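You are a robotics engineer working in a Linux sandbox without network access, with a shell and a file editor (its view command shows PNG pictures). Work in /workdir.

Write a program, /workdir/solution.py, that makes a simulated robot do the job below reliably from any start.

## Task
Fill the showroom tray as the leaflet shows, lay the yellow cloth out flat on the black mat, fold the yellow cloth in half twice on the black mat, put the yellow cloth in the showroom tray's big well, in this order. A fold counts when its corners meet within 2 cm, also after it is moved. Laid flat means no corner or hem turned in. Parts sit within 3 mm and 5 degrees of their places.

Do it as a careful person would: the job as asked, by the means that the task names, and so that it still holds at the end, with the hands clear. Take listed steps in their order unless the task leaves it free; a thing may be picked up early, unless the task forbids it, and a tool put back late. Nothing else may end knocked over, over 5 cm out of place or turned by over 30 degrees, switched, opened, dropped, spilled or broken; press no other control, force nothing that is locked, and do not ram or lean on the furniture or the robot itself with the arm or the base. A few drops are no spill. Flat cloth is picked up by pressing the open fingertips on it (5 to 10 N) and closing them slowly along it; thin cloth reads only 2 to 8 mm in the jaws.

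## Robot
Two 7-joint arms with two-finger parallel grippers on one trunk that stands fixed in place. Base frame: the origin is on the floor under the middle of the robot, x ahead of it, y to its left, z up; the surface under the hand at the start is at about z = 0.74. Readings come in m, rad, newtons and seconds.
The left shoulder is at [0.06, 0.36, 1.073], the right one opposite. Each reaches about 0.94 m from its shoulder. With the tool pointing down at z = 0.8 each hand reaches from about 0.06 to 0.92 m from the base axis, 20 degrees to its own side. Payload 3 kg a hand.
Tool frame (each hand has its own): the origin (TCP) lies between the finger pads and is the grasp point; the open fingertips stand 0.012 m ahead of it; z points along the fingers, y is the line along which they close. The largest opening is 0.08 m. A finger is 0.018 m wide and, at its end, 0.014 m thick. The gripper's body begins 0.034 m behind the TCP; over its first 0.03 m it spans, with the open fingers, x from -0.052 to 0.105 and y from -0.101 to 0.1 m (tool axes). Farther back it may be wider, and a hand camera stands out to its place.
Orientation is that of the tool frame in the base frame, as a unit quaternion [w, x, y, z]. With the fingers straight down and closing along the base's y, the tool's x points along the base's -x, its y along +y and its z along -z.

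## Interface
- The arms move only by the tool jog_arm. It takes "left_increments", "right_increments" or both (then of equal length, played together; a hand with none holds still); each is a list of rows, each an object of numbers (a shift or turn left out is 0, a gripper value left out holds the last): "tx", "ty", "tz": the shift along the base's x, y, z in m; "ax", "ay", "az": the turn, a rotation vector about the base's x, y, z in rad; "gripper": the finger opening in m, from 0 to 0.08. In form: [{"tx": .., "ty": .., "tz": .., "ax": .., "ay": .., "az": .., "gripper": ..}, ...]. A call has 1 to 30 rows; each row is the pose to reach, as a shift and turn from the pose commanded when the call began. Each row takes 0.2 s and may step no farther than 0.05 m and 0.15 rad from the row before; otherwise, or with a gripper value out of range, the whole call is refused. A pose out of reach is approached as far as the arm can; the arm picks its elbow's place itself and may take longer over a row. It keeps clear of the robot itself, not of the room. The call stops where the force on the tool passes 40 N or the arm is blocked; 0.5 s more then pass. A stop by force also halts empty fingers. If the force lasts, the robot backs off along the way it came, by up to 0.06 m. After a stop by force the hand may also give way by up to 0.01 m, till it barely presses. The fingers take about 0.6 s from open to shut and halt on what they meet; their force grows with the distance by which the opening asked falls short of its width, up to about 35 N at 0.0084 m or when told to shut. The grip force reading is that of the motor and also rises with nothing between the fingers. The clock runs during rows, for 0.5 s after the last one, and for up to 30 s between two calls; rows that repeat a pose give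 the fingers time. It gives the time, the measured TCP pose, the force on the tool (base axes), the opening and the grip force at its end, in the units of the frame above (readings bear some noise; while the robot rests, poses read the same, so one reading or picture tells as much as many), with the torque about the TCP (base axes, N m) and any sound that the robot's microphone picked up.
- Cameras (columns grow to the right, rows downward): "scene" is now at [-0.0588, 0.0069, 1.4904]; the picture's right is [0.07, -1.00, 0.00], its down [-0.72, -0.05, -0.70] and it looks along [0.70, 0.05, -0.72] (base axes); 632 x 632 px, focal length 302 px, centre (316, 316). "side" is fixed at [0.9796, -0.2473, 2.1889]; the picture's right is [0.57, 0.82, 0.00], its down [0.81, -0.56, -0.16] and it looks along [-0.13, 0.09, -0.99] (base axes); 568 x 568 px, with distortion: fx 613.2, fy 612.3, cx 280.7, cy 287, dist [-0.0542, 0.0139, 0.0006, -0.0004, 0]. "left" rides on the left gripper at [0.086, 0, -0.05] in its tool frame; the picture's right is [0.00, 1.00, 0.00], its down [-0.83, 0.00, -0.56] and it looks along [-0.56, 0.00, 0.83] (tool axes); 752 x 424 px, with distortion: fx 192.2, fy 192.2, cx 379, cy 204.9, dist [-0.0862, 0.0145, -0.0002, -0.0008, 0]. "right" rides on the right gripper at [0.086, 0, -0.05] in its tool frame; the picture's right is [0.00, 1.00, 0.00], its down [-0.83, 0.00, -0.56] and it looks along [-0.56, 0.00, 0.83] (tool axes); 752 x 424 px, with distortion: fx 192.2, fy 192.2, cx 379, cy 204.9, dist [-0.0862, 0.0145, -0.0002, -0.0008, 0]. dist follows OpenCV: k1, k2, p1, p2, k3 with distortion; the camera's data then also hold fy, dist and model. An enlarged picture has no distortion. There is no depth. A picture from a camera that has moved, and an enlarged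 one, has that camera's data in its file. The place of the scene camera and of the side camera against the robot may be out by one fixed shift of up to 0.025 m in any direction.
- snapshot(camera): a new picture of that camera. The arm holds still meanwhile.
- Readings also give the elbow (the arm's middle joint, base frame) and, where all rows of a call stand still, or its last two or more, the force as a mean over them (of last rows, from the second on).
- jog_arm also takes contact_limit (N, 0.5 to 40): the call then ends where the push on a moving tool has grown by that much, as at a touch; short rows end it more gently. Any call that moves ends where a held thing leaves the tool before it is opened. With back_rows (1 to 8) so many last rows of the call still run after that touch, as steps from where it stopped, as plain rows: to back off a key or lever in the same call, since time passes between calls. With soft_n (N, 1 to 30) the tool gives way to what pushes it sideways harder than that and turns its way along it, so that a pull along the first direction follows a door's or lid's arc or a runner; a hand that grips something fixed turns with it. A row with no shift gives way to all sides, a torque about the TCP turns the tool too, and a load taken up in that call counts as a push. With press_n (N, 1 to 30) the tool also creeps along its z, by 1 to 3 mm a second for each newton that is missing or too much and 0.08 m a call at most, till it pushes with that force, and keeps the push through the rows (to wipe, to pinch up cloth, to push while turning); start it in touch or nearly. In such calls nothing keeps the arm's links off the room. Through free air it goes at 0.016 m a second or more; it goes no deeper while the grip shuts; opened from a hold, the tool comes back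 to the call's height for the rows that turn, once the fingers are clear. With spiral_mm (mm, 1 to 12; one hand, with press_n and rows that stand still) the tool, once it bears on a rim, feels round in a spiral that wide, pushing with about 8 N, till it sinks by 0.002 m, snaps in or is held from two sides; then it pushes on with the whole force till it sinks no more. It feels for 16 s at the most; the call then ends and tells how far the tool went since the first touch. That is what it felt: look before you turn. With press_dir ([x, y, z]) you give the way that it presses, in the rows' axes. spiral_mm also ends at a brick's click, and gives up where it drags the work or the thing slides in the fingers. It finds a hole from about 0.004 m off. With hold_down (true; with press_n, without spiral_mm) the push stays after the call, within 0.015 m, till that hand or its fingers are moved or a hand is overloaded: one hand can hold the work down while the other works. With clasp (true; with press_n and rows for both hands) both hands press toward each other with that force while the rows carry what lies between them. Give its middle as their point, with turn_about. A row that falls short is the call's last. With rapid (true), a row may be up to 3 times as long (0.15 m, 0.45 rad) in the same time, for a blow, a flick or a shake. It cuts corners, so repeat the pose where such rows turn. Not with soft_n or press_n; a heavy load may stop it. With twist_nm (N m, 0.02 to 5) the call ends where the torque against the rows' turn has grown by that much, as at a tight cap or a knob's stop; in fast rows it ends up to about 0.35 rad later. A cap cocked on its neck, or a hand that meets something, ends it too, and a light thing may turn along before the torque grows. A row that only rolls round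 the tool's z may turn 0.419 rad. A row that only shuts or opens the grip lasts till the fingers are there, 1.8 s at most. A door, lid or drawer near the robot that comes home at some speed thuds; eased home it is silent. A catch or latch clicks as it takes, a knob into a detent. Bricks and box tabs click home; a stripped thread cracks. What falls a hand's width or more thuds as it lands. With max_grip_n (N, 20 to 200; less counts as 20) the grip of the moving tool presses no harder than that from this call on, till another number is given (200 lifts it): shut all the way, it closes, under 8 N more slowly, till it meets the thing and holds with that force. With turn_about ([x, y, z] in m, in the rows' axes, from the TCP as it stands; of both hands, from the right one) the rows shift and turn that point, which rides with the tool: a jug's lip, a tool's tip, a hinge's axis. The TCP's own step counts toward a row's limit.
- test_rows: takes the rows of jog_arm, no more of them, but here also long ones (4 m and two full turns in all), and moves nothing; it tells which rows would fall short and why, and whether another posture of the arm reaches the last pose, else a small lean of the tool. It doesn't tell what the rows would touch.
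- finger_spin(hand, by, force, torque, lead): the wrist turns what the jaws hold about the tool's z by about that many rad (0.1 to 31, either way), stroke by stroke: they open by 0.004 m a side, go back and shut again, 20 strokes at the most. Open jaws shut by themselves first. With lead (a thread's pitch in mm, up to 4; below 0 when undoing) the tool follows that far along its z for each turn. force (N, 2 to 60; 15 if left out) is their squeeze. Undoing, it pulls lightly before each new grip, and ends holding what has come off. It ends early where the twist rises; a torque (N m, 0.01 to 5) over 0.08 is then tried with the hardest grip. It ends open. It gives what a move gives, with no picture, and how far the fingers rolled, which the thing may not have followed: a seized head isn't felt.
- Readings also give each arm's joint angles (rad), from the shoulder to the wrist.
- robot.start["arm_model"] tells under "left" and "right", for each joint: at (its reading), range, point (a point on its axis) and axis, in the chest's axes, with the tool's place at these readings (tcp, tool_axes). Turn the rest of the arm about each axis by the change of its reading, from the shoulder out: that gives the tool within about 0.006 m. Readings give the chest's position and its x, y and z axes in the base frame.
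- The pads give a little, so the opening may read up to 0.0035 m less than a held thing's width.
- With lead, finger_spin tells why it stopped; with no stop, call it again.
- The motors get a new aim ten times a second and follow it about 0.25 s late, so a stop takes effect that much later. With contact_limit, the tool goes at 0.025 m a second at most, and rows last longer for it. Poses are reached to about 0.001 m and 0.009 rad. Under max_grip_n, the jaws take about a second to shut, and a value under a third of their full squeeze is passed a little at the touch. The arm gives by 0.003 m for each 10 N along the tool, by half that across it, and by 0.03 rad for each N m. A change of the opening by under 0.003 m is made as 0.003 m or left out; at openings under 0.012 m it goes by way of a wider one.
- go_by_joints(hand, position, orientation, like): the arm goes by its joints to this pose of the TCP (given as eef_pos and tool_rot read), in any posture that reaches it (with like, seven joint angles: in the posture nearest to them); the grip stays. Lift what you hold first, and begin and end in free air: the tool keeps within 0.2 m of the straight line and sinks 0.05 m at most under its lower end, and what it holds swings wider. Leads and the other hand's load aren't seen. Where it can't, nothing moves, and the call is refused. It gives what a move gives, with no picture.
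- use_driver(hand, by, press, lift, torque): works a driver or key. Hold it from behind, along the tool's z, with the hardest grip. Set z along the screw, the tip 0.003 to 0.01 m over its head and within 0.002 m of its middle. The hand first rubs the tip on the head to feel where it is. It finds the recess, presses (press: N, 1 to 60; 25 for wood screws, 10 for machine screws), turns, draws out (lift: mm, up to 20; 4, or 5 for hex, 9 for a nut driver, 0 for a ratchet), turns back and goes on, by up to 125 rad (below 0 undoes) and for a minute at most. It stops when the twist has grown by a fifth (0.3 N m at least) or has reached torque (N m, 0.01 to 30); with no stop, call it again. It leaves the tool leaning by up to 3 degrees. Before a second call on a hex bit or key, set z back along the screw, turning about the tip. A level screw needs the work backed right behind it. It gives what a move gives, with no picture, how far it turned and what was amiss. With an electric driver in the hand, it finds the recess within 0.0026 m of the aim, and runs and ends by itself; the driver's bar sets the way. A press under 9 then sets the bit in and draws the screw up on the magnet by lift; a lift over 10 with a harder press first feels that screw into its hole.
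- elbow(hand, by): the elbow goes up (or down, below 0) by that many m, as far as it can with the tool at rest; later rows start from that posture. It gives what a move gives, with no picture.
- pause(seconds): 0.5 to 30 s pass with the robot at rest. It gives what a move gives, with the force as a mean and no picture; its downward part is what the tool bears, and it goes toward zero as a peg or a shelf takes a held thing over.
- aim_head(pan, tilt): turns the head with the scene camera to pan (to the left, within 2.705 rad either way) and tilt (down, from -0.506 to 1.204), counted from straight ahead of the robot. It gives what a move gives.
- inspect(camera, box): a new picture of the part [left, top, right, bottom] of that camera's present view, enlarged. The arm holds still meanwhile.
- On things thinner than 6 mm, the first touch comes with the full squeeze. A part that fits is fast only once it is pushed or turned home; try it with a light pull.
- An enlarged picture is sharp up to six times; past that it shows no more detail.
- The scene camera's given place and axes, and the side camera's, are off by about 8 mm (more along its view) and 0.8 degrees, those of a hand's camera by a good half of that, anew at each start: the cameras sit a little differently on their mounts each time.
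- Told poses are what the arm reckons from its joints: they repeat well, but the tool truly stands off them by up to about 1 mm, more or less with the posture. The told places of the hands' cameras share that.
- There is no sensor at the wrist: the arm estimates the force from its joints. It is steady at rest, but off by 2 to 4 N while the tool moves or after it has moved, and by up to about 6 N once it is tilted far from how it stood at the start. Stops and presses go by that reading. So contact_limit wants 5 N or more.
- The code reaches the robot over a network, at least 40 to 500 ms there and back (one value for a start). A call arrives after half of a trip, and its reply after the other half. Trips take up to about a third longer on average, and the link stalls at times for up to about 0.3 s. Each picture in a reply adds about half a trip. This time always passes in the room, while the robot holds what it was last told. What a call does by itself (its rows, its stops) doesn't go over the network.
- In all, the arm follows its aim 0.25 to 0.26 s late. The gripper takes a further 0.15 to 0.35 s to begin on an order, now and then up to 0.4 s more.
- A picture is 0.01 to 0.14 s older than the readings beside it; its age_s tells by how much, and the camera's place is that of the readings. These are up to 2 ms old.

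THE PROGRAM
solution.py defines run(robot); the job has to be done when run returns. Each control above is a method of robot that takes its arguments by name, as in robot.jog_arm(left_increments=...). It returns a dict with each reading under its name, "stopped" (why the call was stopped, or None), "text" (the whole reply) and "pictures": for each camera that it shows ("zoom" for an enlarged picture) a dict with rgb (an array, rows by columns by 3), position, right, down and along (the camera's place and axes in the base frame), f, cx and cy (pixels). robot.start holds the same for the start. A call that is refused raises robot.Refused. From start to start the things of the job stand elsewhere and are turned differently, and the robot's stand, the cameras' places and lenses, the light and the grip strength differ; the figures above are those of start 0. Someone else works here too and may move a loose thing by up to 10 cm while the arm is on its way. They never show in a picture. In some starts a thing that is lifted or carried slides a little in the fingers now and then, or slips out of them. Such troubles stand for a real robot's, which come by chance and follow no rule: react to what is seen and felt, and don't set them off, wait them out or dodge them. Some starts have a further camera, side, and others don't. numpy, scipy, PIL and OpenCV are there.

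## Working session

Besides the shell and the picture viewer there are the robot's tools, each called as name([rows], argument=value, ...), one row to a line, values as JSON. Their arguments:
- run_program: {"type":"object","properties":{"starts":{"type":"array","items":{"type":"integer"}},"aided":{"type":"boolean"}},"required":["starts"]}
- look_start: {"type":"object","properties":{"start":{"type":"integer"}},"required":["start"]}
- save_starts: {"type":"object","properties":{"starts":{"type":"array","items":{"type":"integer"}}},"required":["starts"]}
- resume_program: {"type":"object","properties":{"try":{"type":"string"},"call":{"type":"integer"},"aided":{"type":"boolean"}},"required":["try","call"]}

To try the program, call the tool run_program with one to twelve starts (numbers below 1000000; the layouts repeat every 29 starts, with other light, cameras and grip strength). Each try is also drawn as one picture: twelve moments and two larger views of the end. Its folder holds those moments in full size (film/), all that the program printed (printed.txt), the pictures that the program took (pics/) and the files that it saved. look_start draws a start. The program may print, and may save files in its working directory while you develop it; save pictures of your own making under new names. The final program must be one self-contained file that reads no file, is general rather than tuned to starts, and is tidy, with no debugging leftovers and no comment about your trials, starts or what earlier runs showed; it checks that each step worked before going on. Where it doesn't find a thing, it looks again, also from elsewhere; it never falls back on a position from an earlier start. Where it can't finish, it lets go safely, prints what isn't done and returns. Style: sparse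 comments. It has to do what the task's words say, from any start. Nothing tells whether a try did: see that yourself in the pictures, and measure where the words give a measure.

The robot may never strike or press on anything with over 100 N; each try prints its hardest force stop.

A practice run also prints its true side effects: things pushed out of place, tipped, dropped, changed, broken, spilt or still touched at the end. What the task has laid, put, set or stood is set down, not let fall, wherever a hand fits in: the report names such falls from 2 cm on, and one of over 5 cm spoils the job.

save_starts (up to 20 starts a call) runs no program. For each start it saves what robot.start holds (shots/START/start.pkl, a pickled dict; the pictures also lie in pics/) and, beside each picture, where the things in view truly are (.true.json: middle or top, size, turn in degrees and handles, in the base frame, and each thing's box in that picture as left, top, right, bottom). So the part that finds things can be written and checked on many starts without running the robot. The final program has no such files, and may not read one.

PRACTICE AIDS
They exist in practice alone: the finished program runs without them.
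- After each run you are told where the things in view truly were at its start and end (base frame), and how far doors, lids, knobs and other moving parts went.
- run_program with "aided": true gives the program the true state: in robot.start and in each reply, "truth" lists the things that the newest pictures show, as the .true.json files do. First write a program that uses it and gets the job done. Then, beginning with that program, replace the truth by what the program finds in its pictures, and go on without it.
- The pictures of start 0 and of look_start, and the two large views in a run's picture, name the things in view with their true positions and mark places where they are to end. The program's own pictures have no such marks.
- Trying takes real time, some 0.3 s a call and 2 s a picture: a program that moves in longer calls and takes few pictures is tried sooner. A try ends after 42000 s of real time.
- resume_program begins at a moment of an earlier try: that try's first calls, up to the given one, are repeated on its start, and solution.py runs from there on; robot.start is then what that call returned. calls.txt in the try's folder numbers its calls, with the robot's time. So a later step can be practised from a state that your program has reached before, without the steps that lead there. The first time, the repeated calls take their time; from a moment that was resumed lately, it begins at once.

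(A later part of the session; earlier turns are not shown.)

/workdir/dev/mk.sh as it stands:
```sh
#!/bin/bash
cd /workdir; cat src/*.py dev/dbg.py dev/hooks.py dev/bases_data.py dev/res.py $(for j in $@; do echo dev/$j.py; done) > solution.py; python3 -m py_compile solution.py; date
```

```bash
cd /workdir && cat src/d_tray.py
```

```text
# ---------------------------------------------------------------- filling the tray

PITCHES = np.array([0, 0.2, 0.35, 0.5, 0.65, 0.8])
IN_HAND = np.array([0.003, 0.0003, 0.003, 0.005, 0.01, 0.005])
PIVOTED = np.array([0.008, 0.0003, 0.008, 0.005, 0.2, 0.005])


def turns_of(kind):
    return np.arange(24) * math.pi / 12 if kind.round else np.arange(4) * math.pi / 2


def span(kind, turn):
    """Width between the jaws when the hand is turned by this against the thing."""
    core = kind.half[:2] - kind.radius
    return 0.019 if kind is BOTTLE else round(2 * (kind.radius + core @ np.abs(along(turn))[::-1]), 4)


def hold_poses(arm, kind, pos, yaw):
    """Hand poses for an upright thing, by turn and pitch; low things are held clear of the pockets' rims."""
    turn, pitch = np.meshgrid(turns_of(kind), PITCHES, indexing='ij')
    if kind.tall:
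        ahead, rise = 0 * pitch, kind.half[2] - (0.012 if kind is PACK else 0.007) + 0 * pitch
    else:
        ahead = 0.006 * pitch * np.cos(pitch) - TIP * np.sin(pitch)
        rise = kind.rim + 0.0008 - kind.half[2] + 0.009 * np.sin(pitch) + TIP * np.cos(pitch)
    yaw = yaw + turn
    return arm.unwrap(np.stack([pos[0] + ahead * np.cos(yaw), pos[1] + ahead * np.sin(yaw), pos[2] + rise,
                                yaw, pitch, 0 * yaw], -1))


def mismatch(part, goal):
    """Distance and turn of a part against its place."""
    period = {PACK: math.pi, WATCH: 2 * math.pi}.get(part.kind, 1e-9)
    return norm(part.pos - goal.pos), abs(wrap(part.yaw - goal.yaw, period))


def next_feeler(tries):
    """Where the pocket most likely is, given these (offset, height) misses; close to it a part sinks into the chamfer."""
    if not tries:
        return np.zeros(2)
    spots = 0.001 * lattice(np.arange(-5, 5.1, 0.5), np.arange(-4, 4.1, 0.5))
    offsets, heights = map(np.array, zip(*tries))
    off = np.abs(spots[:, None] - offsets).max(-1)
    rims = heights + np.clip(0.0024 - off, 0, 0.0018)
    rims -= rims.sum(1, keepdims=True) / (len(tries) + 1)
    cost = ((spots / [0.002, 0.0016]) ** 2).sum(1) + np.minimum((rims / 0.0006) ** 2, 5).sum(1) + 8 * (off < 0.0009).sum(1)
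    return spots[np.argmin(cost)]


def failures(failed, arm, poses):
    """How often this arm has already failed at about these poses."""
    return sum(np.linalg.norm((poses - pose) * [1, 1, 1, 0.03, 0.03, 0], axis=-1) < 0.012
               for other, pose in failed if other is arm)


class Holds:
    """The ways in which a hand may hold a part at one place: their merits, and the loose parts in their way."""

    def __init__(self, room, arm, part, place, skew, margin, failed):
        self.arm, self.part, self.place, self.skew = arm, part, place, skew
        self.poses = poses = hold_poses(arm, part.kind, place.pos, place.yaw + skew)
        self.openings = np.array([span(part.kind, turn + skew) + margin for turn in turns_of(part.kind)])
        gaps = {}
        for opening in set(self.openings):
            rows = self.openings == opening
            for owner, gap in room.gaps(arm, poses[rows], opening, [p for p in room.parts if p is not part]).items():
                gaps.setdefault(owner, np.zeros(poses.shape[:2]))[rows] = gap.reshape(-1, len(PITCHES))
        slack = np.minimum(arm.slack(poses), arm.slack(raised(poses, 0.09)))
        slack[np.linalg.norm(poses[..., :2] - room.berth(room.rig.other(arm))[:2], axis=-1) < 0.26] = -1
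        blocked = np.array([gap <= 0.002 for gap in gaps.values()])
        loose = np.array([owner is not None and not owner.placed for owner in gaps])
        nearest = np.where(blocked, 0.008, list(gaps.values())).min(0, initial=0.008)
        merit = nearest + 0.3 * np.minimum(slack, 0.03) - 0.006 * PITCHES
        merit -= 0.4 * failures(failed, arm, poses)
        self.merit = np.where((slack > 0.004) & ~blocked[~loose].any(0), merit, -np.inf)
        self.owners, self.blocked = [owner for owner, free in zip(gaps, loose) if free], np.moveaxis(blocked[loose], 0, -1)

    def ways(self, put=None):
        """The best hold for each set of blockers, best first; with put, holds that serve at both places."""
        merit, blocked = self.merit[:, None], self.blocked[:, None]
        if put:
            index = np.arange(len(merit))
            alike = (index[:, None] - index) % {PACK: 2, WATCH: 4}.get(self.part.kind, 1) == 0
            swing = np.abs(self.poses[:, None, :, 3] - put.poses[..., 3])
            merit = np.where(alike[..., None], merit + put.merit - 0.001 * swing, -np.inf)
            blocked = blocked | put.blocked
        merit, ways = merit - blocked.sum(-1), {}
        for i, j, p in zip(*np.unravel_index(np.argsort(-merit, axis=None)[:np.isfinite(merit).sum()], merit.shape)):
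            crowd = tuple(itertools.compress(self.owners, blocked[i, j, p]))
            if crowd not in ways:
                hands = [(self.arm, holds.poses[k, p], holds.openings[k]) for holds, k in ((self, i), (put, j)) if holds]
                width = span(self.part.kind, turns_of(self.part.kind)[i])
                ways[crowd] = Move(merit[i, j, p], crowd, hands, self.arm, self.part, width, self.skew, put and put.place)
            if not crowd:
                break
        return list(ways.values())

    def free(self, put=None):
        return next((move for move in self.ways(put) if not move.crowd), None)


Move = collections.namedtuple('Move', 'merit crowd hands arm part width skew goal')


class Filler:
    def __init__(self, room):
        self.room, self.rig = room, room.rig
        tray = room.tray

        def place(kind, colour, xy):
            return Thing(kind, colour, tray.world(at(xy, kind.half[2])), tray.yaw - math.pi / 2)

        self.steps = [[place(CHARGER, 'blue', ring) for ring in RINGS[:4]],
                      [place(WATCH, colour, POCKETS[colour]) for colour in ORDER],
                      [place(PACK, colour, SLOTS[colour]) for colour in ORDER],
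                      [place(BOTTLE, 'sky', RINGS[4])]]
        self.yard = cv2.convexHull(np.array([part.pos[:2] for part in room.parts], np.float32))
        self.failed, self.checked = [], None

    # -- planning

    def final(self, place):
        return any(place in step for step in self.steps)

    def holds(self, arm, part, place=None, skew=0):
        return Holds(self.room, arm, part, place or part, skew, 0.006 if self.final(place) else 0.011, self.failed)

    def grips(self, part):
        """The holds of both hands; askew to the part's sides only where no square one reaches it."""
        for size in (0, 0.2, 0.4, 0.6) * (not part.fallen):
            found = [self.holds(arm, part, skew=skew) for arm in self.rig.arms[::-1] for skew in {size, -size}]
            found = [holds for holds in found if np.isfinite(holds.merit).any()]
            if found or part.kind.round:
                return found
        return []

    def spots(self, part):
        """Free places, the best first: the big well for tall parts, else roomy ones on the table."""
        room, height = self.room, part.kind.half[2]
        low, high = self.yard.min((0, 1)), self.yard.max((0, 1))
        spots = [at(xy, room.table + height) for xy in
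                 itertools.product(np.arange(low[0], high[0], 0.02), np.arange(low[1], high[1], 0.02))
                 if cv2.pointPolygonTest(self.yard, tuple(map(float, xy)), True) > 0.01 and room.off_mat(xy) > 0.005]
        spots += list(room.tray.world(lattice((-0.055, 0), (-0.055, 0, 0.055), [height])))
        others = [other for other in room.parts if other is not part]

        def merit(spot):
            far = [(norm((other.pos - spot)[:2]), other) for other in others]
            if min(d for d, _ in far) < 0.048 or norm(spot - part.pos) < 0.005:
                return -1
            clash = [d for d, other in far if not other.placed and other.kind.tall != part.kind.tall]
            return min(clash + [0.14]) + 0.3 * min(0.08, *(d for d, _ in far)) - 0.03 * norm(spot - part.pos) + \
                0.2 * (part.kind.tall and self.in_well(spot))

        return sorted((spot for spot in spots if merit(spot) > 0), key=merit, reverse=True)

    def in_well(self, pos):
        return np.abs((pos - self.room.tray.pos) @ self.room.tray.rot)[:2].max() < 0.085

    def aside(self, part, put=None, spared=()):
        """A move to a free spot, clear of the spared hand poses, from which the right hand gets the part (to put)."""
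        right = self.rig.right
        yaws = [0.0] if part.kind.round else np.arange(0, math.pi * (1 + (part.kind is WATCH)), math.pi / 6)
        for take in self.grips(part):
            moves, tried = [], set()
            for rank, spot in enumerate(self.spots(part) if take.free() else []):
                for place in (Thing(part.kind, part.colour, spot, yaw) for yaw in yaws):
                    if any(self.room.gaps(hand, pose, opening, [place])[place][0] < 0.006
                           for hand, pose, opening in spared):
                        continue
                    move = take.free(self.holds(take.arm, part, place, take.skew))
                    then = move and next(iter(self.holds(right, part, place).ways(put)), None)
                    if then and not (put and then.crowd):
                        moves.append(move._replace(merit=move.merit + max(then.merit, -0.01) - 0.0002 * rank))
                        tried.add(rank)
                if len(tried) >= (1 if self.in_well(spot) else 5):
                    break
            if moves:
                return max(moves, key=lambda move: move.merit)
        return None

    def clear(self, move, spared=(), depth=0):
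        """A move that takes away one of the parts that block this one."""
        spared = [*spared, *move.hands]
        found = next(filter(None, (self.aside(blocker, spared=spared) for blocker in move.crowd)), None)
        if found or depth > 1:
            return found
        ways = [way for blocker in move.crowd for take in self.grips(blocker) for way in take.ways()
                if way.crowd and move.part not in way.crowd]
        ways = sorted(ways, key=lambda way: -way.merit)[:3]
        return next(filter(None, (self.clear(way, spared, depth + 1) for way in ways)), None)

    def crosswise(self, part):
        """Hand poses and widths for a fallen part, with the jaws across it and first near its top."""
        kind, top = part.kind, part.rot[:, 2]
        sides = [(unit(np.cross(UP, top)), span(kind, 0))] if kind.round else \
            [(part.rot[:, k], 2 * kind.half[k]) for k in np.argsort(np.abs(part.rot[2, :2])) if abs(part.rot[2, k]) < 0.75]
        for end, (side, width), rise, pitch, sign in itertools.product(
                (1, 0, -1), sides, (0, 0.006, 0.011), (0, -0.2, -0.35, 0.3, 0.55), (1, -1)):
            ahead = unit(np.cross(UP, sign * side))
            rot = np.c_[ahead, sign * side, np.cross(ahead, sign * side)]
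            grip = part.pos + end * top * (kind.half[2] - 0.01) - rise * rot[:, 2]
            grip[2] = max(grip[2], self.room.floor(grip[:2]) + 0.017)
            yield np.r_[grip, tool_angles(rot @ rot_vec([0, pitch, 0]), 0)], width

    def righting(self, move, tips, spots):
        """The move, ended at a free spot where the part stands (tip 0) or lies with its top toward the shoulder."""
        room, part, (arm, start, opening) = self.room, move.part, move.hands[0]
        rot, others = tool_rot(start[3:]), [other for other in room.parts if other is not part]
        ahead, _, down = part.rot[:, 2] @ rot
        for tip, spot, turn in itertools.product(tips, spots, (0, 0.5, -0.3, 1.0, 2.0, 3.0)):
            pitch = wrap(math.atan2(ahead, -down) + tip)
            if not -0.4 < pitch < (0.8 if tip else 1.4) or turn > 1 and (tip or pitch > 0.8) or \
                    tip and (self.in_well(spot) or any(norm(other.pos - spot) < 0.075 for other in others)):
                continue
            angles = arm.azimuth(spot) + arm.side * turn + math.pi * (tip < 0), pitch, 0
            swing = tool_rot(angles) @ rot.T
            goal = Thing(part.kind, part.colour, spot).rest(swing @ part.rot, room.floor(spot[:2]))
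            end = arm.unwrap(np.r_[goal.pos + swing @ (start[:3] - part.pos), angles])
            if arm.slack(end) > 0.03 and not failures(self.failed, arm, end) and room.gap(arm, end, opening, others)[0] > 0.003:
                ended = move._replace(hands=[move.hands[0], (arm, end, opening)], goal=goal)
                if self.carriage(ended, start):
                    return ended
        return None

    def raising(self, part):
        """A move that stands a fallen part up; else one that lays it handier, or clears the way to it."""
        room, moves = self.room, []
        others, spots = [other for other in room.parts if other is not part], self.spots(part)
        for (pose, width), arm in itertools.product(self.crosswise(part), self.rig.arms[::-1]):
            start, opening = arm.unwrap(pose), width + 0.011 + 0.02 * abs(pose[5])
            if min(arm.slack([start, raised(start, 0.09)])) > 0.004 and failures(self.failed, arm, start) < 2:
                gaps = room.gaps(arm, start, opening, others)
                crowd = tuple(other for other in others if gaps[other][0] < 0.002)
                moves += [Move(0, crowd, [(arm, start, opening)], arm, part, width, 0, None)] * bool(gaps[None][0] > 0.001)
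        high = [move for move in moves if (move.hands[0][1][:3] - part.pos) @ part.rot[:, 2] > 0.01]
        tries = [(move, [0]) for move in high] + [(move, [-QUARTER, QUARTER]) for move in moves]
        found = next(filter(None, (self.righting(move, tips, spots) for move, tips in tries if not move.crowd)), None)
        blocked = {move.crowd: move for move in moves[::-1] if move.crowd}
        return found or next(filter(None, (self.clear(blocked[crowd]) for crowd in sorted(blocked, key=len))), None)

    def plan(self, goals):
        right, options = self.rig.right, []
        for part in self.room.parts:
            goal = next((goal for goal in goals if (goal.kind, goal.colour) == (part.kind, part.colour)), None)
            if goal and not part.placed and not part.fallen and (part.button_known or part.kind is not WATCH):
                put = self.holds(right, part, goal)
                options += [(way.merit, way, None) for way in self.holds(right, part).ways(put)]
                options += [(way.merit - 1.1 - 0.3 * (way.arm is not right), way, put) for take in self.grips(part)
                            for way in take.ways()]
                options += [(way.merit - 3, way, None) for way in put.ways() if way.crowd]
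        for _, way, put in sorted(options, key=lambda option: -option[0])[:25]:
            move = self.clear(way) if way.crowd else self.aside(way.part, put) if put else way
            if move:
                return move
        moves = (self.aside(part) for part in self.room.parts
                 if part.kind.tall and not part.placed and not self.in_well(part.pos))
        return next((move for move in moves if move and self.in_well(move.goal.pos)), None)

    # -- looking

    def close_view(self, arm, part):
        return arm.camera.zoom(part.world(cube([0, 0, 0], part.kind.half + 0.012)))

    def read_button(self, watch):
        """Turn the watch head's frame so that its button is on the +x side."""
        room, arm = self.room, self.rig.right
        room.park(self.rig.left)
        sights = sorted(((side, swing) for side in (0, math.pi) for swing in (0, 0.5, -0.5)),
                        key=lambda s: abs(s[1]) + 0.5 * math.cos(watch.yaw + sum(s) - arm.azimuth(watch.pos)))
        for side, swing in sights:
            eye = watch.pos + at(0.15 * along(watch.yaw + side + swing), 0.17)
            line = np.linspace(watch.pos, eye, 40)[:20]
            if any(box_gap((line - part.pos) @ part.rot, -part.kind.half, part.kind.half).min() < 0.01
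                   for part in room.parts if part.kind.tall):
                continue
            if not room.aim(arm, watch.pos, [eye]):
                continue
            view, seen = self.close_view(arm, watch), copy.copy(watch)
            others = [part for part in room.parts if part is not watch]
            fit([seen], [view], others, reaches=(0.005, 0.003, 0.002, 0.001, 0.001))
            if seen.support < 0.4:
                return False
            side = button_side(view, seen, others)
            if side:
                watch.rot, watch.button_known = seen.rot @ rot_z(math.pi * (side < 0)), True
                return True
        return True

    def strays(self, arm):
        """The loose parts that the hand's camera should show, but that are no longer where they were."""
        room, view, gone = self.room, arm.camera.snap(), []
        for part in room.parts:
            others = [other for other in room.parts if other is not part]
            pixels = view.project(part.world(part.kind.skin))
            if part.placed or norm(part.pos - view.eye) > 0.3 or not view.sees(pixels, 5).all() or \
                    sample(hidden_mask(view, part, others), pixels).mean() > 0.25:
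                continue
            for close in (False, True):
                seen = copy.copy(part)
                fit([seen], [self.close_view(arm, part) if close else view], others, reaches=(0.004, 0.002, 0.001))
                if seen.support > 0.2 and norm(seen.pos - part.pos) < 0.006:
                    break
            else:
                gone.append(part)
        return gone

    def refind(self, parts):
        room = self.room
        room.parts = [part for part in room.parts if part not in parts]
        missing = room.survey([(part.kind, part.colour) for part in parts], [part.pos[:2] for part in parts])
        if missing:
            raise Trouble('not found: ' + ', '.join(str(Thing(kind, colour, UP)) for kind, colour in missing))

    # -- moving

    def carriage(self, move, start):
        """The lowest free way for the part, held at this pose, to its goal."""
        room, part, load = self.room, move.part, copy.copy(move.part)
        rot = tool_rot(start[3:])
        load.pos, load.rot = (part.pos - start[:3] - 0.007 * part.kind.tall * UP) @ rot, rot.T @ part.rot
        _, end, opening = move.hands[1]
        heights = room.table + end[2] - room.floor(move.goal.pos[:2]) + np.array([0.02, 0.028, 0.037, 0.044, 0.055, 0.075, 0.1])
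        others = [other for other in room.parts if other is not part]
        return room.route(move.arm, start, end, heights[heights > start[2] + 0.003], opening, others, load)

    def take(self, move):
        """Grip the part; tell the way to its goal if that worked."""
        room, arm, part = self.room, move.arm, move.part
        _, pose, opening = move.hands[0]
        way = self.carriage(move, pose)
        if not way or not room.travel(arm, level(pose, room.table + 0.105), opening):
            note('no way', bool(way))
            self.failed += [(arm, pose), (arm, move.hands[1][1])][:2 - bool(way)]
            return None
        gone = [] if self.checked is part else self.strays(arm)
        before, others = copy.copy(part), [other for other in room.parts if other is not part]
        fit([part], [self.close_view(arm, part)], others, reaches=(0.006, 0.004, 0.002, 0.001, 0.001))
        self.checked = part if gone else None
        if part.support < 0.35 or gone:
            note('gone', *gone, part.support)
            self.refind(set(gone) | ({part} if part.support < 0.35 else set()))
            return None
        turn = part.rot @ before.rot.T
        if norm(part.pos - before.pos) > 0.003 or abs(heading(turn[:, 0])) > 0.1:
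            note('moved', part.pos - before.pos)
            return None
        pose = np.r_[part.pos + turn @ (pose[:3] - before.pos), pose[3] + heading(turn[:, 0]), pose[4:]]
        if arm.go(level(pose, arm.pos[2] - 0.004), pose, speed=0.05, contact_limit=8):
            arm.grip(0.0, rows=1, max_grip_n=25)
            if move.width - 0.005 < arm.width < opening - 0.008:
                return [level(pose, way[0][2]), *way[1:]]
            note('bad grip', arm.width)
        self.let_go(arm, opening)
        self.failed.append((arm, pose))
        self.refind([part])
        return None

    def let_go(self, arm, opening):
        arm.grip(opening, rows=3)
        for _ in range(3):
            if arm.go(raised(arm.pose, 0.02), level(arm.pose, max(self.room.table + 0.115, arm.pos[2] + 0.03)), speed=0.12):
                break

    def look_in_hand(self, arm, part):
        """See how the held part has slid or swung between the fingers."""
        view, seen = self.close_view(arm, part), copy.copy(part)
        fit([seen], [view], play=IN_HAND, frame=arm.rot, reaches=(0.008, 0.006, 0.004, 0.002, 0.001, 0.001))
        if part.kind.tall and seen.support < 0.55:
            guesses = []
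            for swing, slide in itertools.product((0, 0.3, -0.3, 0.6, -0.6, 0.9, -0.9, 1.2, -1.2), (0.011, 0)):
                guess, turn = copy.copy(part), rot_vec(swing * arm.rot[:, 1])
                guess.pos, guess.rot = arm.pos + turn @ (part.pos - arm.pos) + slide * arm.rot[:, 2], turn @ part.rot
                guesses.append(guess)
            swung = best_fit(guesses, [view], (), PIVOTED, arm.rot)
            if swung.support > seen.support + 0.1:
                seen, part.rot = swung, swung.rot
        note('in hand', part, seen, arm)
        slide = (seen.pos - part.pos) * (seen.support > 0.35)
        part.pos = part.pos + slide * ramp(np.array([norm(slide[:2])] * 2 + [abs(slide[2])]), 0.0012, 0.0025)

    def lower(self, arm, part, goal):
        """Bring the held part down into its place; tell whether it went in, feeling about if it meets a rim."""
        pose, before, tries = arm.pose, arm.pos, []
        foot = part.pos + (goal.rot[:, 2] - part.rot[:, 2]) * part.kind.half[2] * self.final(goal)
        offset = (foot - arm.pos) @ arm.rot * [1, 0, 1]
        while len(tries) < 12:
            feeler = next_feeler(tries)
            pose[:3] = goal.pos - tool_rot(pose[3:]) @ offset + rot_z(pose[3]) @ at(feeler, 0)
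            above = raised(pose, part.kind.rim + 0.003)
            if tries:
                arm.go(level(arm.pose, max(arm.pos[2] + 0.002, above[2])), speed=0.03)
            if arm.go(level(pose, max(arm.pos[2] - 0.003, above[2])), above, speed=0.05, contact_limit=8):
                arm.go(pose, speed=0.012, contact_limit=6)
            note('lowered', part, arm.pos - pose[:3], feeler * 1000)
            height = arm.pos[2] - pose[2]
            if arm.lost or height < 0.55 * part.kind.rim or not self.final(goal):
                return True
            tries.append((feeler + ((arm.pos - pose[:3]) @ rot_z(pose[3]))[:2], height - part.kind.rim))
            if len(tries) > 1 and min(excess for _, excess in tries) > 0.005:
                break
        part.pos = part.pos + arm.pos - before
        return False

    def carry(self, arm, part, way):
        """Take the held part along this way; tell whether it got there."""
        width, offset, turn = arm.width, (part.pos - arm.pos) @ arm.rot, arm.rot.T @ part.rot
        arrived = arm.go(way[0], speed=0.05) and arm.go(*way[1:], speed=0.06 if part.kind.tall else 0.11)
        part.pos, part.rot, part.sunk = arm.pos + arm.rot @ offset, arm.rot @ turn, 0.0
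        if not arrived and not arm.lost and arm.width > width - 0.005:
            arm.go(raised(arm.pose, self.room.table + part.kind.half[2] - part.pos[2]), speed=0.03, contact_limit=7)
        return arrived and arm.width > width - 0.005

    def follow_tray(self, measured=None):
        riders = [part for part in self.room.parts if part is not measured and self.room.off_tray(part.pos[:2]) < 0]
        self.room.follow_tray(riders + [goal for step in self.steps for goal in step])

    def make(self, move):
        room, arm, part, goal = self.room, move.arm, move.part, move.goal
        way = self.take(move)
        if not way:
            return
        origin, opening, place = copy.copy(part), max(arm.width + 0.008, move.hands[1][2]), goal
        part.placed = False
        for _ in range(4):
            if not self.carry(arm, part, way):
                note('carry failed', part, arm.width, self.rig.last['stopped'])
                self.failed += [(arm, move.hands[1][1])] * (not arm.lost)
                self.let_go(arm, move.hands[0][2])
                self.refind([part])
                return
            self.look_in_hand(arm, part)
            held = move._replace(hands=[(arm, arm.pose, opening)])
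            rescue = part.rot[:, 2] @ place.rot[:, 2] < 0.99 and self.righting(held, [0, -QUARTER, QUARTER], self.spots(part))
            if rescue:
                note('move', rescue)
                place, way = rescue.goal, self.carriage(rescue, arm.pose)
                continue
            if self.lower(arm, part, place):
                break
            place, way = origin, way[::-1]
        self.let_go(arm, opening)
        part.pos, part.rot = place.pos.copy(), place.rot @ rot_z(move.skew / 2)
        part.sunk = (room.tray.pos[2] + part.kind.rim + 0.001) * self.final(place)
        fit([part], [self.close_view(arm, part)], room.parts, reaches=(0.006, 0.005, 0.003, 0.002, 0.001, 0.001))
        note('set down', part, place, mismatch(part, place))
        play = 0.0027 + 0.0018 * part.kind.tall
        if self.final(goal) and (place is not goal or mismatch(part, goal)[0] > 0.8 * play):
            self.follow_tray(part)
        off, turned = mismatch(part, goal)
        if part.support < 0.3:
            self.refind([part])
        elif self.final(goal) and off < play and turned < 0.075:
            part.placed = goal

    def unseated(self):
        """The placed parts that a look from above no longer shows in their places."""
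        room, gone = self.room, []
        self.follow_tray()
        views = [view for spot in ((0.17, -0.04), (0, -0.12))
                 for view in room.look_down(self.rig.right, room.tray.world(at(spot, 0))[:2], 0.14, 0.26 * UP)]
        for part in room.parts:
            seen = copy.copy(part)
            fit([seen], views, [other for other in room.parts if other is not part], reaches=(0.004, 0.002, 0.001))
            note('check', seen, part.placed)
            if seen.support < 0.25 or mismatch(seen, part.placed)[0] > 0.004 + 0.002 * part.kind.tall:
                gone.append(part)
        return gone

    def next_move(self, goals):
        fallen = [part for part in self.room.parts if part.fallen]
        if fallen:
            move = next(filter(None, map(self.raising, fallen)), None) or self.plan(goals)
        elif goals[0].kind is WATCH:
            watches = [part for part in self.room.parts if part.kind is WATCH and not part.placed]
            if not any(watch.button_known for watch in watches):
                lost = [watch for watch in watches if not self.read_button(watch)]
                if lost:
                    return self.refind(lost)
            move = self.plan(goals) or self.aside(watches[0])
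        else:
            move = self.plan(goals)
        if move is None:
            raise Trouble(f'no way to get at the {goals[0]}')
        return move

    def fill(self):
        for _ in range(40):
            filled = [part.placed for part in self.room.parts]
            goals = next(filter(None, ([goal for goal in step if goal not in filled] for step in self.steps)), None)
            if not goals:
                gone = self.unseated()
                if not gone:
                    return
                self.refind(gone)
                continue
            move = self.next_move(goals)
            if move:
                self.room.park(self.rig.other(move.arm))
                note('move', move)
                self.make(move)
        raise Trouble('the tray is not filled')
```

```bash
cd /workdir && dev/mk.sh m_cloth k2 && rm -rf dev/src_097 && cp -r src dev/src_097 && cat dev/m_cloth.py dev/hooks.py dev/dbg.py dev/res.py
```

```text
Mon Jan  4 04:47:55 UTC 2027

def gaps4():
    c = SPY[0].own(); return np.round([norm(c[i] - c[j]) * 1000 for i, j in ((0, 1), (1, 2), (2, 3), (3, 0), (0, 2), (1, 3))]).astype(int)
_note = note
def note(tag, *a):
    if tag == 'look':
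        o, F = a; c = SPY[0].cloth
        print('%.0f' % SPY[0].t, 'LOOK f%d' % F.folds, '%.0f%%' % (o.area / 0.000729), 'at', np.round(o.middle * 1000).astype(int), 'sides', np.round(o.sides * 1000).astype(int), 'diag', np.round(np.linalg.norm(o.corners[:2] - o.corners[2:], axis=1) * 1000).astype(int), 'dent %.0f bulge %.0f' % (o.dent * 1000, o.bulge * 1000), '| open', c['lies_open'], 'gaps', gaps4(), 'top', c['top_z'], *([np.round(SPY[0].own() * 1000).astype(int).tolist()] if F.folds else []))
        top('%d' % SPY[0].t, o); STUCK.append(SPY[0].t)
        if len(STUCK) > 3 and STUCK[-1] == STUCK[-3]: raise Trouble('stuck')
        if len(STUCK) >= LIMIT[0]: raise Trouble('limit')
    elif tag == 'hanging':
        SHOTS.append(a[0].rgb[..., ::-1].copy()); sheet()
    elif tag == 'corner':
        v, near, c = a; im = v.rgb[..., ::-1].copy(); cv2.circle(im, tuple(int(x) for x in v.project(at(c, 0.744))), 6, (0, 0, 255), 2)
        SHOTS.append(im); sheet(); print('    corner', np.round(c * 1000), 'expected', np.round(near * 1000), np.round(SPY[0].own() * 1000).astype(int).tolist())
    elif tag == 'under':
        SHOTS.append(a[0].rgb[:, 164:588, ::-1].copy()); sheet(); print('    under %.2f' % a[1], gaps4())
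    elif tag in ('shoved', 'open'):
        if 'trace' in globals(): trace(tag, a[0], a[0].rig.left.camera if tag == 'shoved' else a[0].rig.right.camera)
    elif tag == 'landed':
        LAND.append('%.0f:' % a[0] + ','.join('%.1f/%.1f' % (arm.read('ft_force')[2], 1000 * (arm.pos[2] - p[2])) for arm, p in a[1].items()))
    elif tag == 'pinched':
        print('    pinched', *a, '|', *LAND); LAND.clear()
    else: _note(tag, *a)
def wrapped(name):
    plain = getattr(Folder, name)
    def f(self, *a, **k):
        print('%.0f' % SPY[0].t, ' >', name, *[np.round(x, 3) for x in a if isinstance(x, np.ndarray)]); r = plain(self, *a, **k)
        if STOP and name == STOP[0]: self.look(); raise Trouble('stop')
        return r
    setattr(Folder, name, f)
LAND = []; LIMIT = [32]; STOP = []; STUCK = []
for _n in ('spread', 'smooth', 'move', 'fetch', 'fold_once', 'fold_again', 'shove', 'stow'): wrapped(_n)

VIEWS = []; SPY = []
def _hook(name):
    plain = getattr(Camera, name)
    def f(self, *a, **k):
        v = plain(self, *a, **k)
        import inspect as _i
        VIEWS.append((_i.stack()[1].function + '/' + _i.stack()[2].function + '@%.0f' % SPY[0].t, pack_view(v, SPY[0].things)))
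        return v
    setattr(Camera, name, f)
_hook('snap'); _hook('zoom')
def true_of(part):
    c = [t for t in SPY[0].things if t['name'].endswith(part.kind.name) and (part.colour not in ORDER or t['name'].startswith(part.colour))]
    return min(c, key=lambda t: norm(np.array(t['centre']) - part.pos)) if c else None
def vs(part):
    t = true_of(part)
    if not t: return 'no truth s%.2f' % part.support
    return 'err %s yaw %.0f tilt %.0f/%s s%.2f' % (np.round((part.pos - t['centre']) * 1000, 1), 0 if part.kind.round else math.degrees(wrap(part.yaw - math.radians(t['yaw']))), math.degrees(math.acos(min(1, part.rot[2, 2]))), t.get('tilt'), part.support)
def note(tag, *a):
    t = '%.0f' % SPY[0].t
    if tag == 'move':
        m = a[0]
        print(t, 'MOVE', m.arm.name, m.part, m.part.pos[:2], 'yaw %.1f' % m.hands[0][1][3], 'pitch', m.hands[0][1][4], m.hands[1][1][4], '->', m.hands[1][1][:4])
    elif tag == 'in hand':
        print(t, '  hand: shift', np.round((a[1].pos - a[0].pos) @ a[2].rot * 1000, 1), vs(a[1]), 'w', a[2].width, 'TRUE slide', true_of(a[0]) and np.round((true_of(a[0])['centre'] - a[0].pos) * 1000))
    elif tag == 'tray':
        w = [x for x in SPY[0].things if 'well' in x['name']]
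        print(t, '  TRAY seen-old', np.round((a[0].pos - a[1].pos) * 1000, 1), 'yaw', round(a[0].yaw, 4), round(a[1].yaw, 4), 's%.2f' % a[0].support, 'seen-true', w and np.round((a[0].pos - w[0]['top']) * 1000, 1))
    elif tag == 'check':
        print(t, '  check', a[0], np.round(np.array(mismatch(*a)) * [1000, 57], 1), vs(a[0]))
    elif tag == 'set down':
        tr = true_of(a[0])
        print(t, '  down:', np.round(np.array(a[2]) * [1000, 57], 1), vs(a[0]), 'true-goal', tr and np.round((tr['centre'] - a[1].pos) * 1000, 1), tr and tr['yaw'])
    else:
        print(t, ' ', tag, *a)
def guarded(robot, job):
    import sys, traceback
    robot = Spy(robot); SPY.append(robot); out = sys.stdout; sys.stdout = open('log.txt', 'w', buffering=1); end = 'ok'
    try:
        end = job(robot)
    except Exception as e:
        traceback.print_exc(file=sys.stdout); end = repr(e)[:200]
    sys.stdout = out; print(end)
    pickle.dump(VIEWS, open('views.pkl', 'wb'))
SHOTS = []
def shot(tag, room, c=None):
    c = room.mat.pos * [1, 0.5, 1] + [0, 0, 0.08] if c is None else c
    v = room.rig.head.zoom(cube(c, [0.2, 0.3, 0.14])); im = v.rgb[..., ::-1].copy()
    cv2.putText(im, '%s %.0f' % (tag, SPY[0].t), (5, 30), 0, 1.0, (0, 0, 255), 2); SHOTS.append(im); sheet()
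    print('%.0f' % SPY[0].t, tag, np.round(SPY[0].own() * 1000).astype(int).tolist(), SPY[0].cloth['lies_open'], 'w', [a.width for a in room.rig.arms])
def top(tag, o, v=None):
    v = v or LAST[0]; c = o.middle; g = mesh(c - 0.22, c + 0.22, 0.0007)[::-1, ::-1]
    im = sample(v.rgb, v.project(np.dstack([g, np.full(g.shape[:2], 0.744)])))[..., ::-1].copy()
    f = lambda p: (int((c[1] + 0.22 - p[1]) / 0.0007), int((c[0] + 0.22 - p[0]) / 0.0007))
    for t in o.tips: cv2.line(im, f(t.pos), f(t.pos - 0.015 * t.inward), (0, 0, 255), 2); cv2.putText(im, '%.0f' % (t.merit * 10), f(t.pos - 0.025 * t.inward), 0, 0.7, (0, 0, 255), 2)
    for k, p in enumerate(SPY[0].own()): cv2.circle(im, f(p), 7, (255, 0, 0), 2)
    cv2.putText(im, '%s %.0f%%' % (tag, 100 * o.area / 0.0729), (5, 30), 0, 1.0, (0, 0, 255), 2); SHOTS.append(im); sheet()
LAST = [None]
_oi = Outline.__init__
def _oi2(self, view, *a, **k): LAST[0] = view; _oi(self, view, *a, **k)
Outline.__init__ = _oi2
def sheet(w=250, cols=6):
    ims = []
    for i in SHOTS:
        k = w / max(i.shape[:2]); i = cv2.resize(i, None, fx=k, fy=k, interpolation=cv2.INTER_AREA)[:w, :w]
        ims.append(cv2.copyMakeBorder(i, 0, w - i.shape[0], 0, w - i.shape[1], 0))
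    ims += [0 * ims[0]] * (-len(ims) % cols)
    cv2.imwrite('sheet.png', np.vstack([np.hstack(ims[k:k + cols]) for k in range(0, len(ims), cols)]))


# ---- practice helpers
import pickle
np.set_printoptions(precision=4, suppress=True, linewidth=170)
def truth(reply, name):
    return [t for t in reply.get('truth', []) if name in t['name']]
def say(tag, arm):
    print(tag, arm.rig.last['time_s'], arm.pos, np.round(arm.angles, 2), 'F', arm.read('ft_force'), 'w', arm.width, arm.rig.last['stopped'])
class Spy:
    """Keeps the newest truth."""
    def __init__(s, robot):
        s._r = robot; s.cloth = None; s.things = []; s.t = 0
        s._see(robot.start)
    def _see(s, r):
        if isinstance(r, dict) and r.get('time_s'): s.t = r['time_s']
        if isinstance(r, dict) and r.get('truth') and r.get('pictures'):
            s.things = r['truth']
            c = truth(r, 'cloth')
            if c: s.cloth = c[0]
    def __getattr__(s, k):
        v = getattr(s._r, k)
        if k in ('start', 'Refused'): return v
        def f(**kw):
            r = v(**kw); s._see(r)
            if k in ('jog_arm', 'go_by_joints', 'elbow'):
                ex = [l for l in r['text'].split('\n') if not l.startswith(('left_', 'right_', 'time_s', 'chest', 'head pan', 'left joints allow', 'right joints allow', 'stops so far', 'hardest press'))]
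                if ex: print('   [%s]' % r['time_s'], ' | '.join(ex)[:300])
            return r
        return f
    def own(s): return np.array(s.cloth['own_corners'])
    def tell(s, tag): print(tag, s.cloth['own_corners'], s.cloth['lies_open'], s.cloth['top_z'])
def pack_view(v, things=None):
    d = {k: x for k, x in vars(v).items() if k not in ('camera', 'tints', 'rgb', 'hidden')}
    d['png'] = cv2.imencode('.png', v.rgb)[1]; d['name'] = v.camera.name; d['mount'] = v.camera.mount.copy(); d['gain'] = v.camera.gain.copy(); d['things'] = things
    return d

def resumed(robot, base):
    """A Room for a resumed try, from the truth and the mounts that the base try found."""
    import os
    first = pickle.load(open('/workdir/shots/%d/start.pkl' % (base % 29), 'rb')) if False else None
    for k, v in BASES[base]['start'].items(): robot.start.setdefault(k, v)
    robot.start.setdefault('pictures', {})
    rig = Rig(robot); room = Room(rig); B = BASES[base]
    for arm in rig.arms:
        j = arm.read('joint angles'); want = arm.azimuth(arm.pos) + arm.side * (j[6] + math.pi)
        arm.angles[0] = want + wrap(arm.angles[0] - want)
    for cam in (rig.head, rig.left.camera, rig.right.camera):
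        cam.mount, cam.gain = map(np.array, B['cams'][cam.name])
    well = np.array(B['well']); room.tray = Thing(tray_kind([]), None, well); room.mat = Thing(MAT, None, well + [0.092, 0.575, -0.006])
    room.leaflet = np.array(B['leaflet'][0]), np.array(B['leaflet'][1])
    room.parts = [Thing(PACK, 'red', well, 0)]
    room.parts = [g for step in Filler(room).steps for g in step]
    for p in room.parts: p.placed = p
    return room
```

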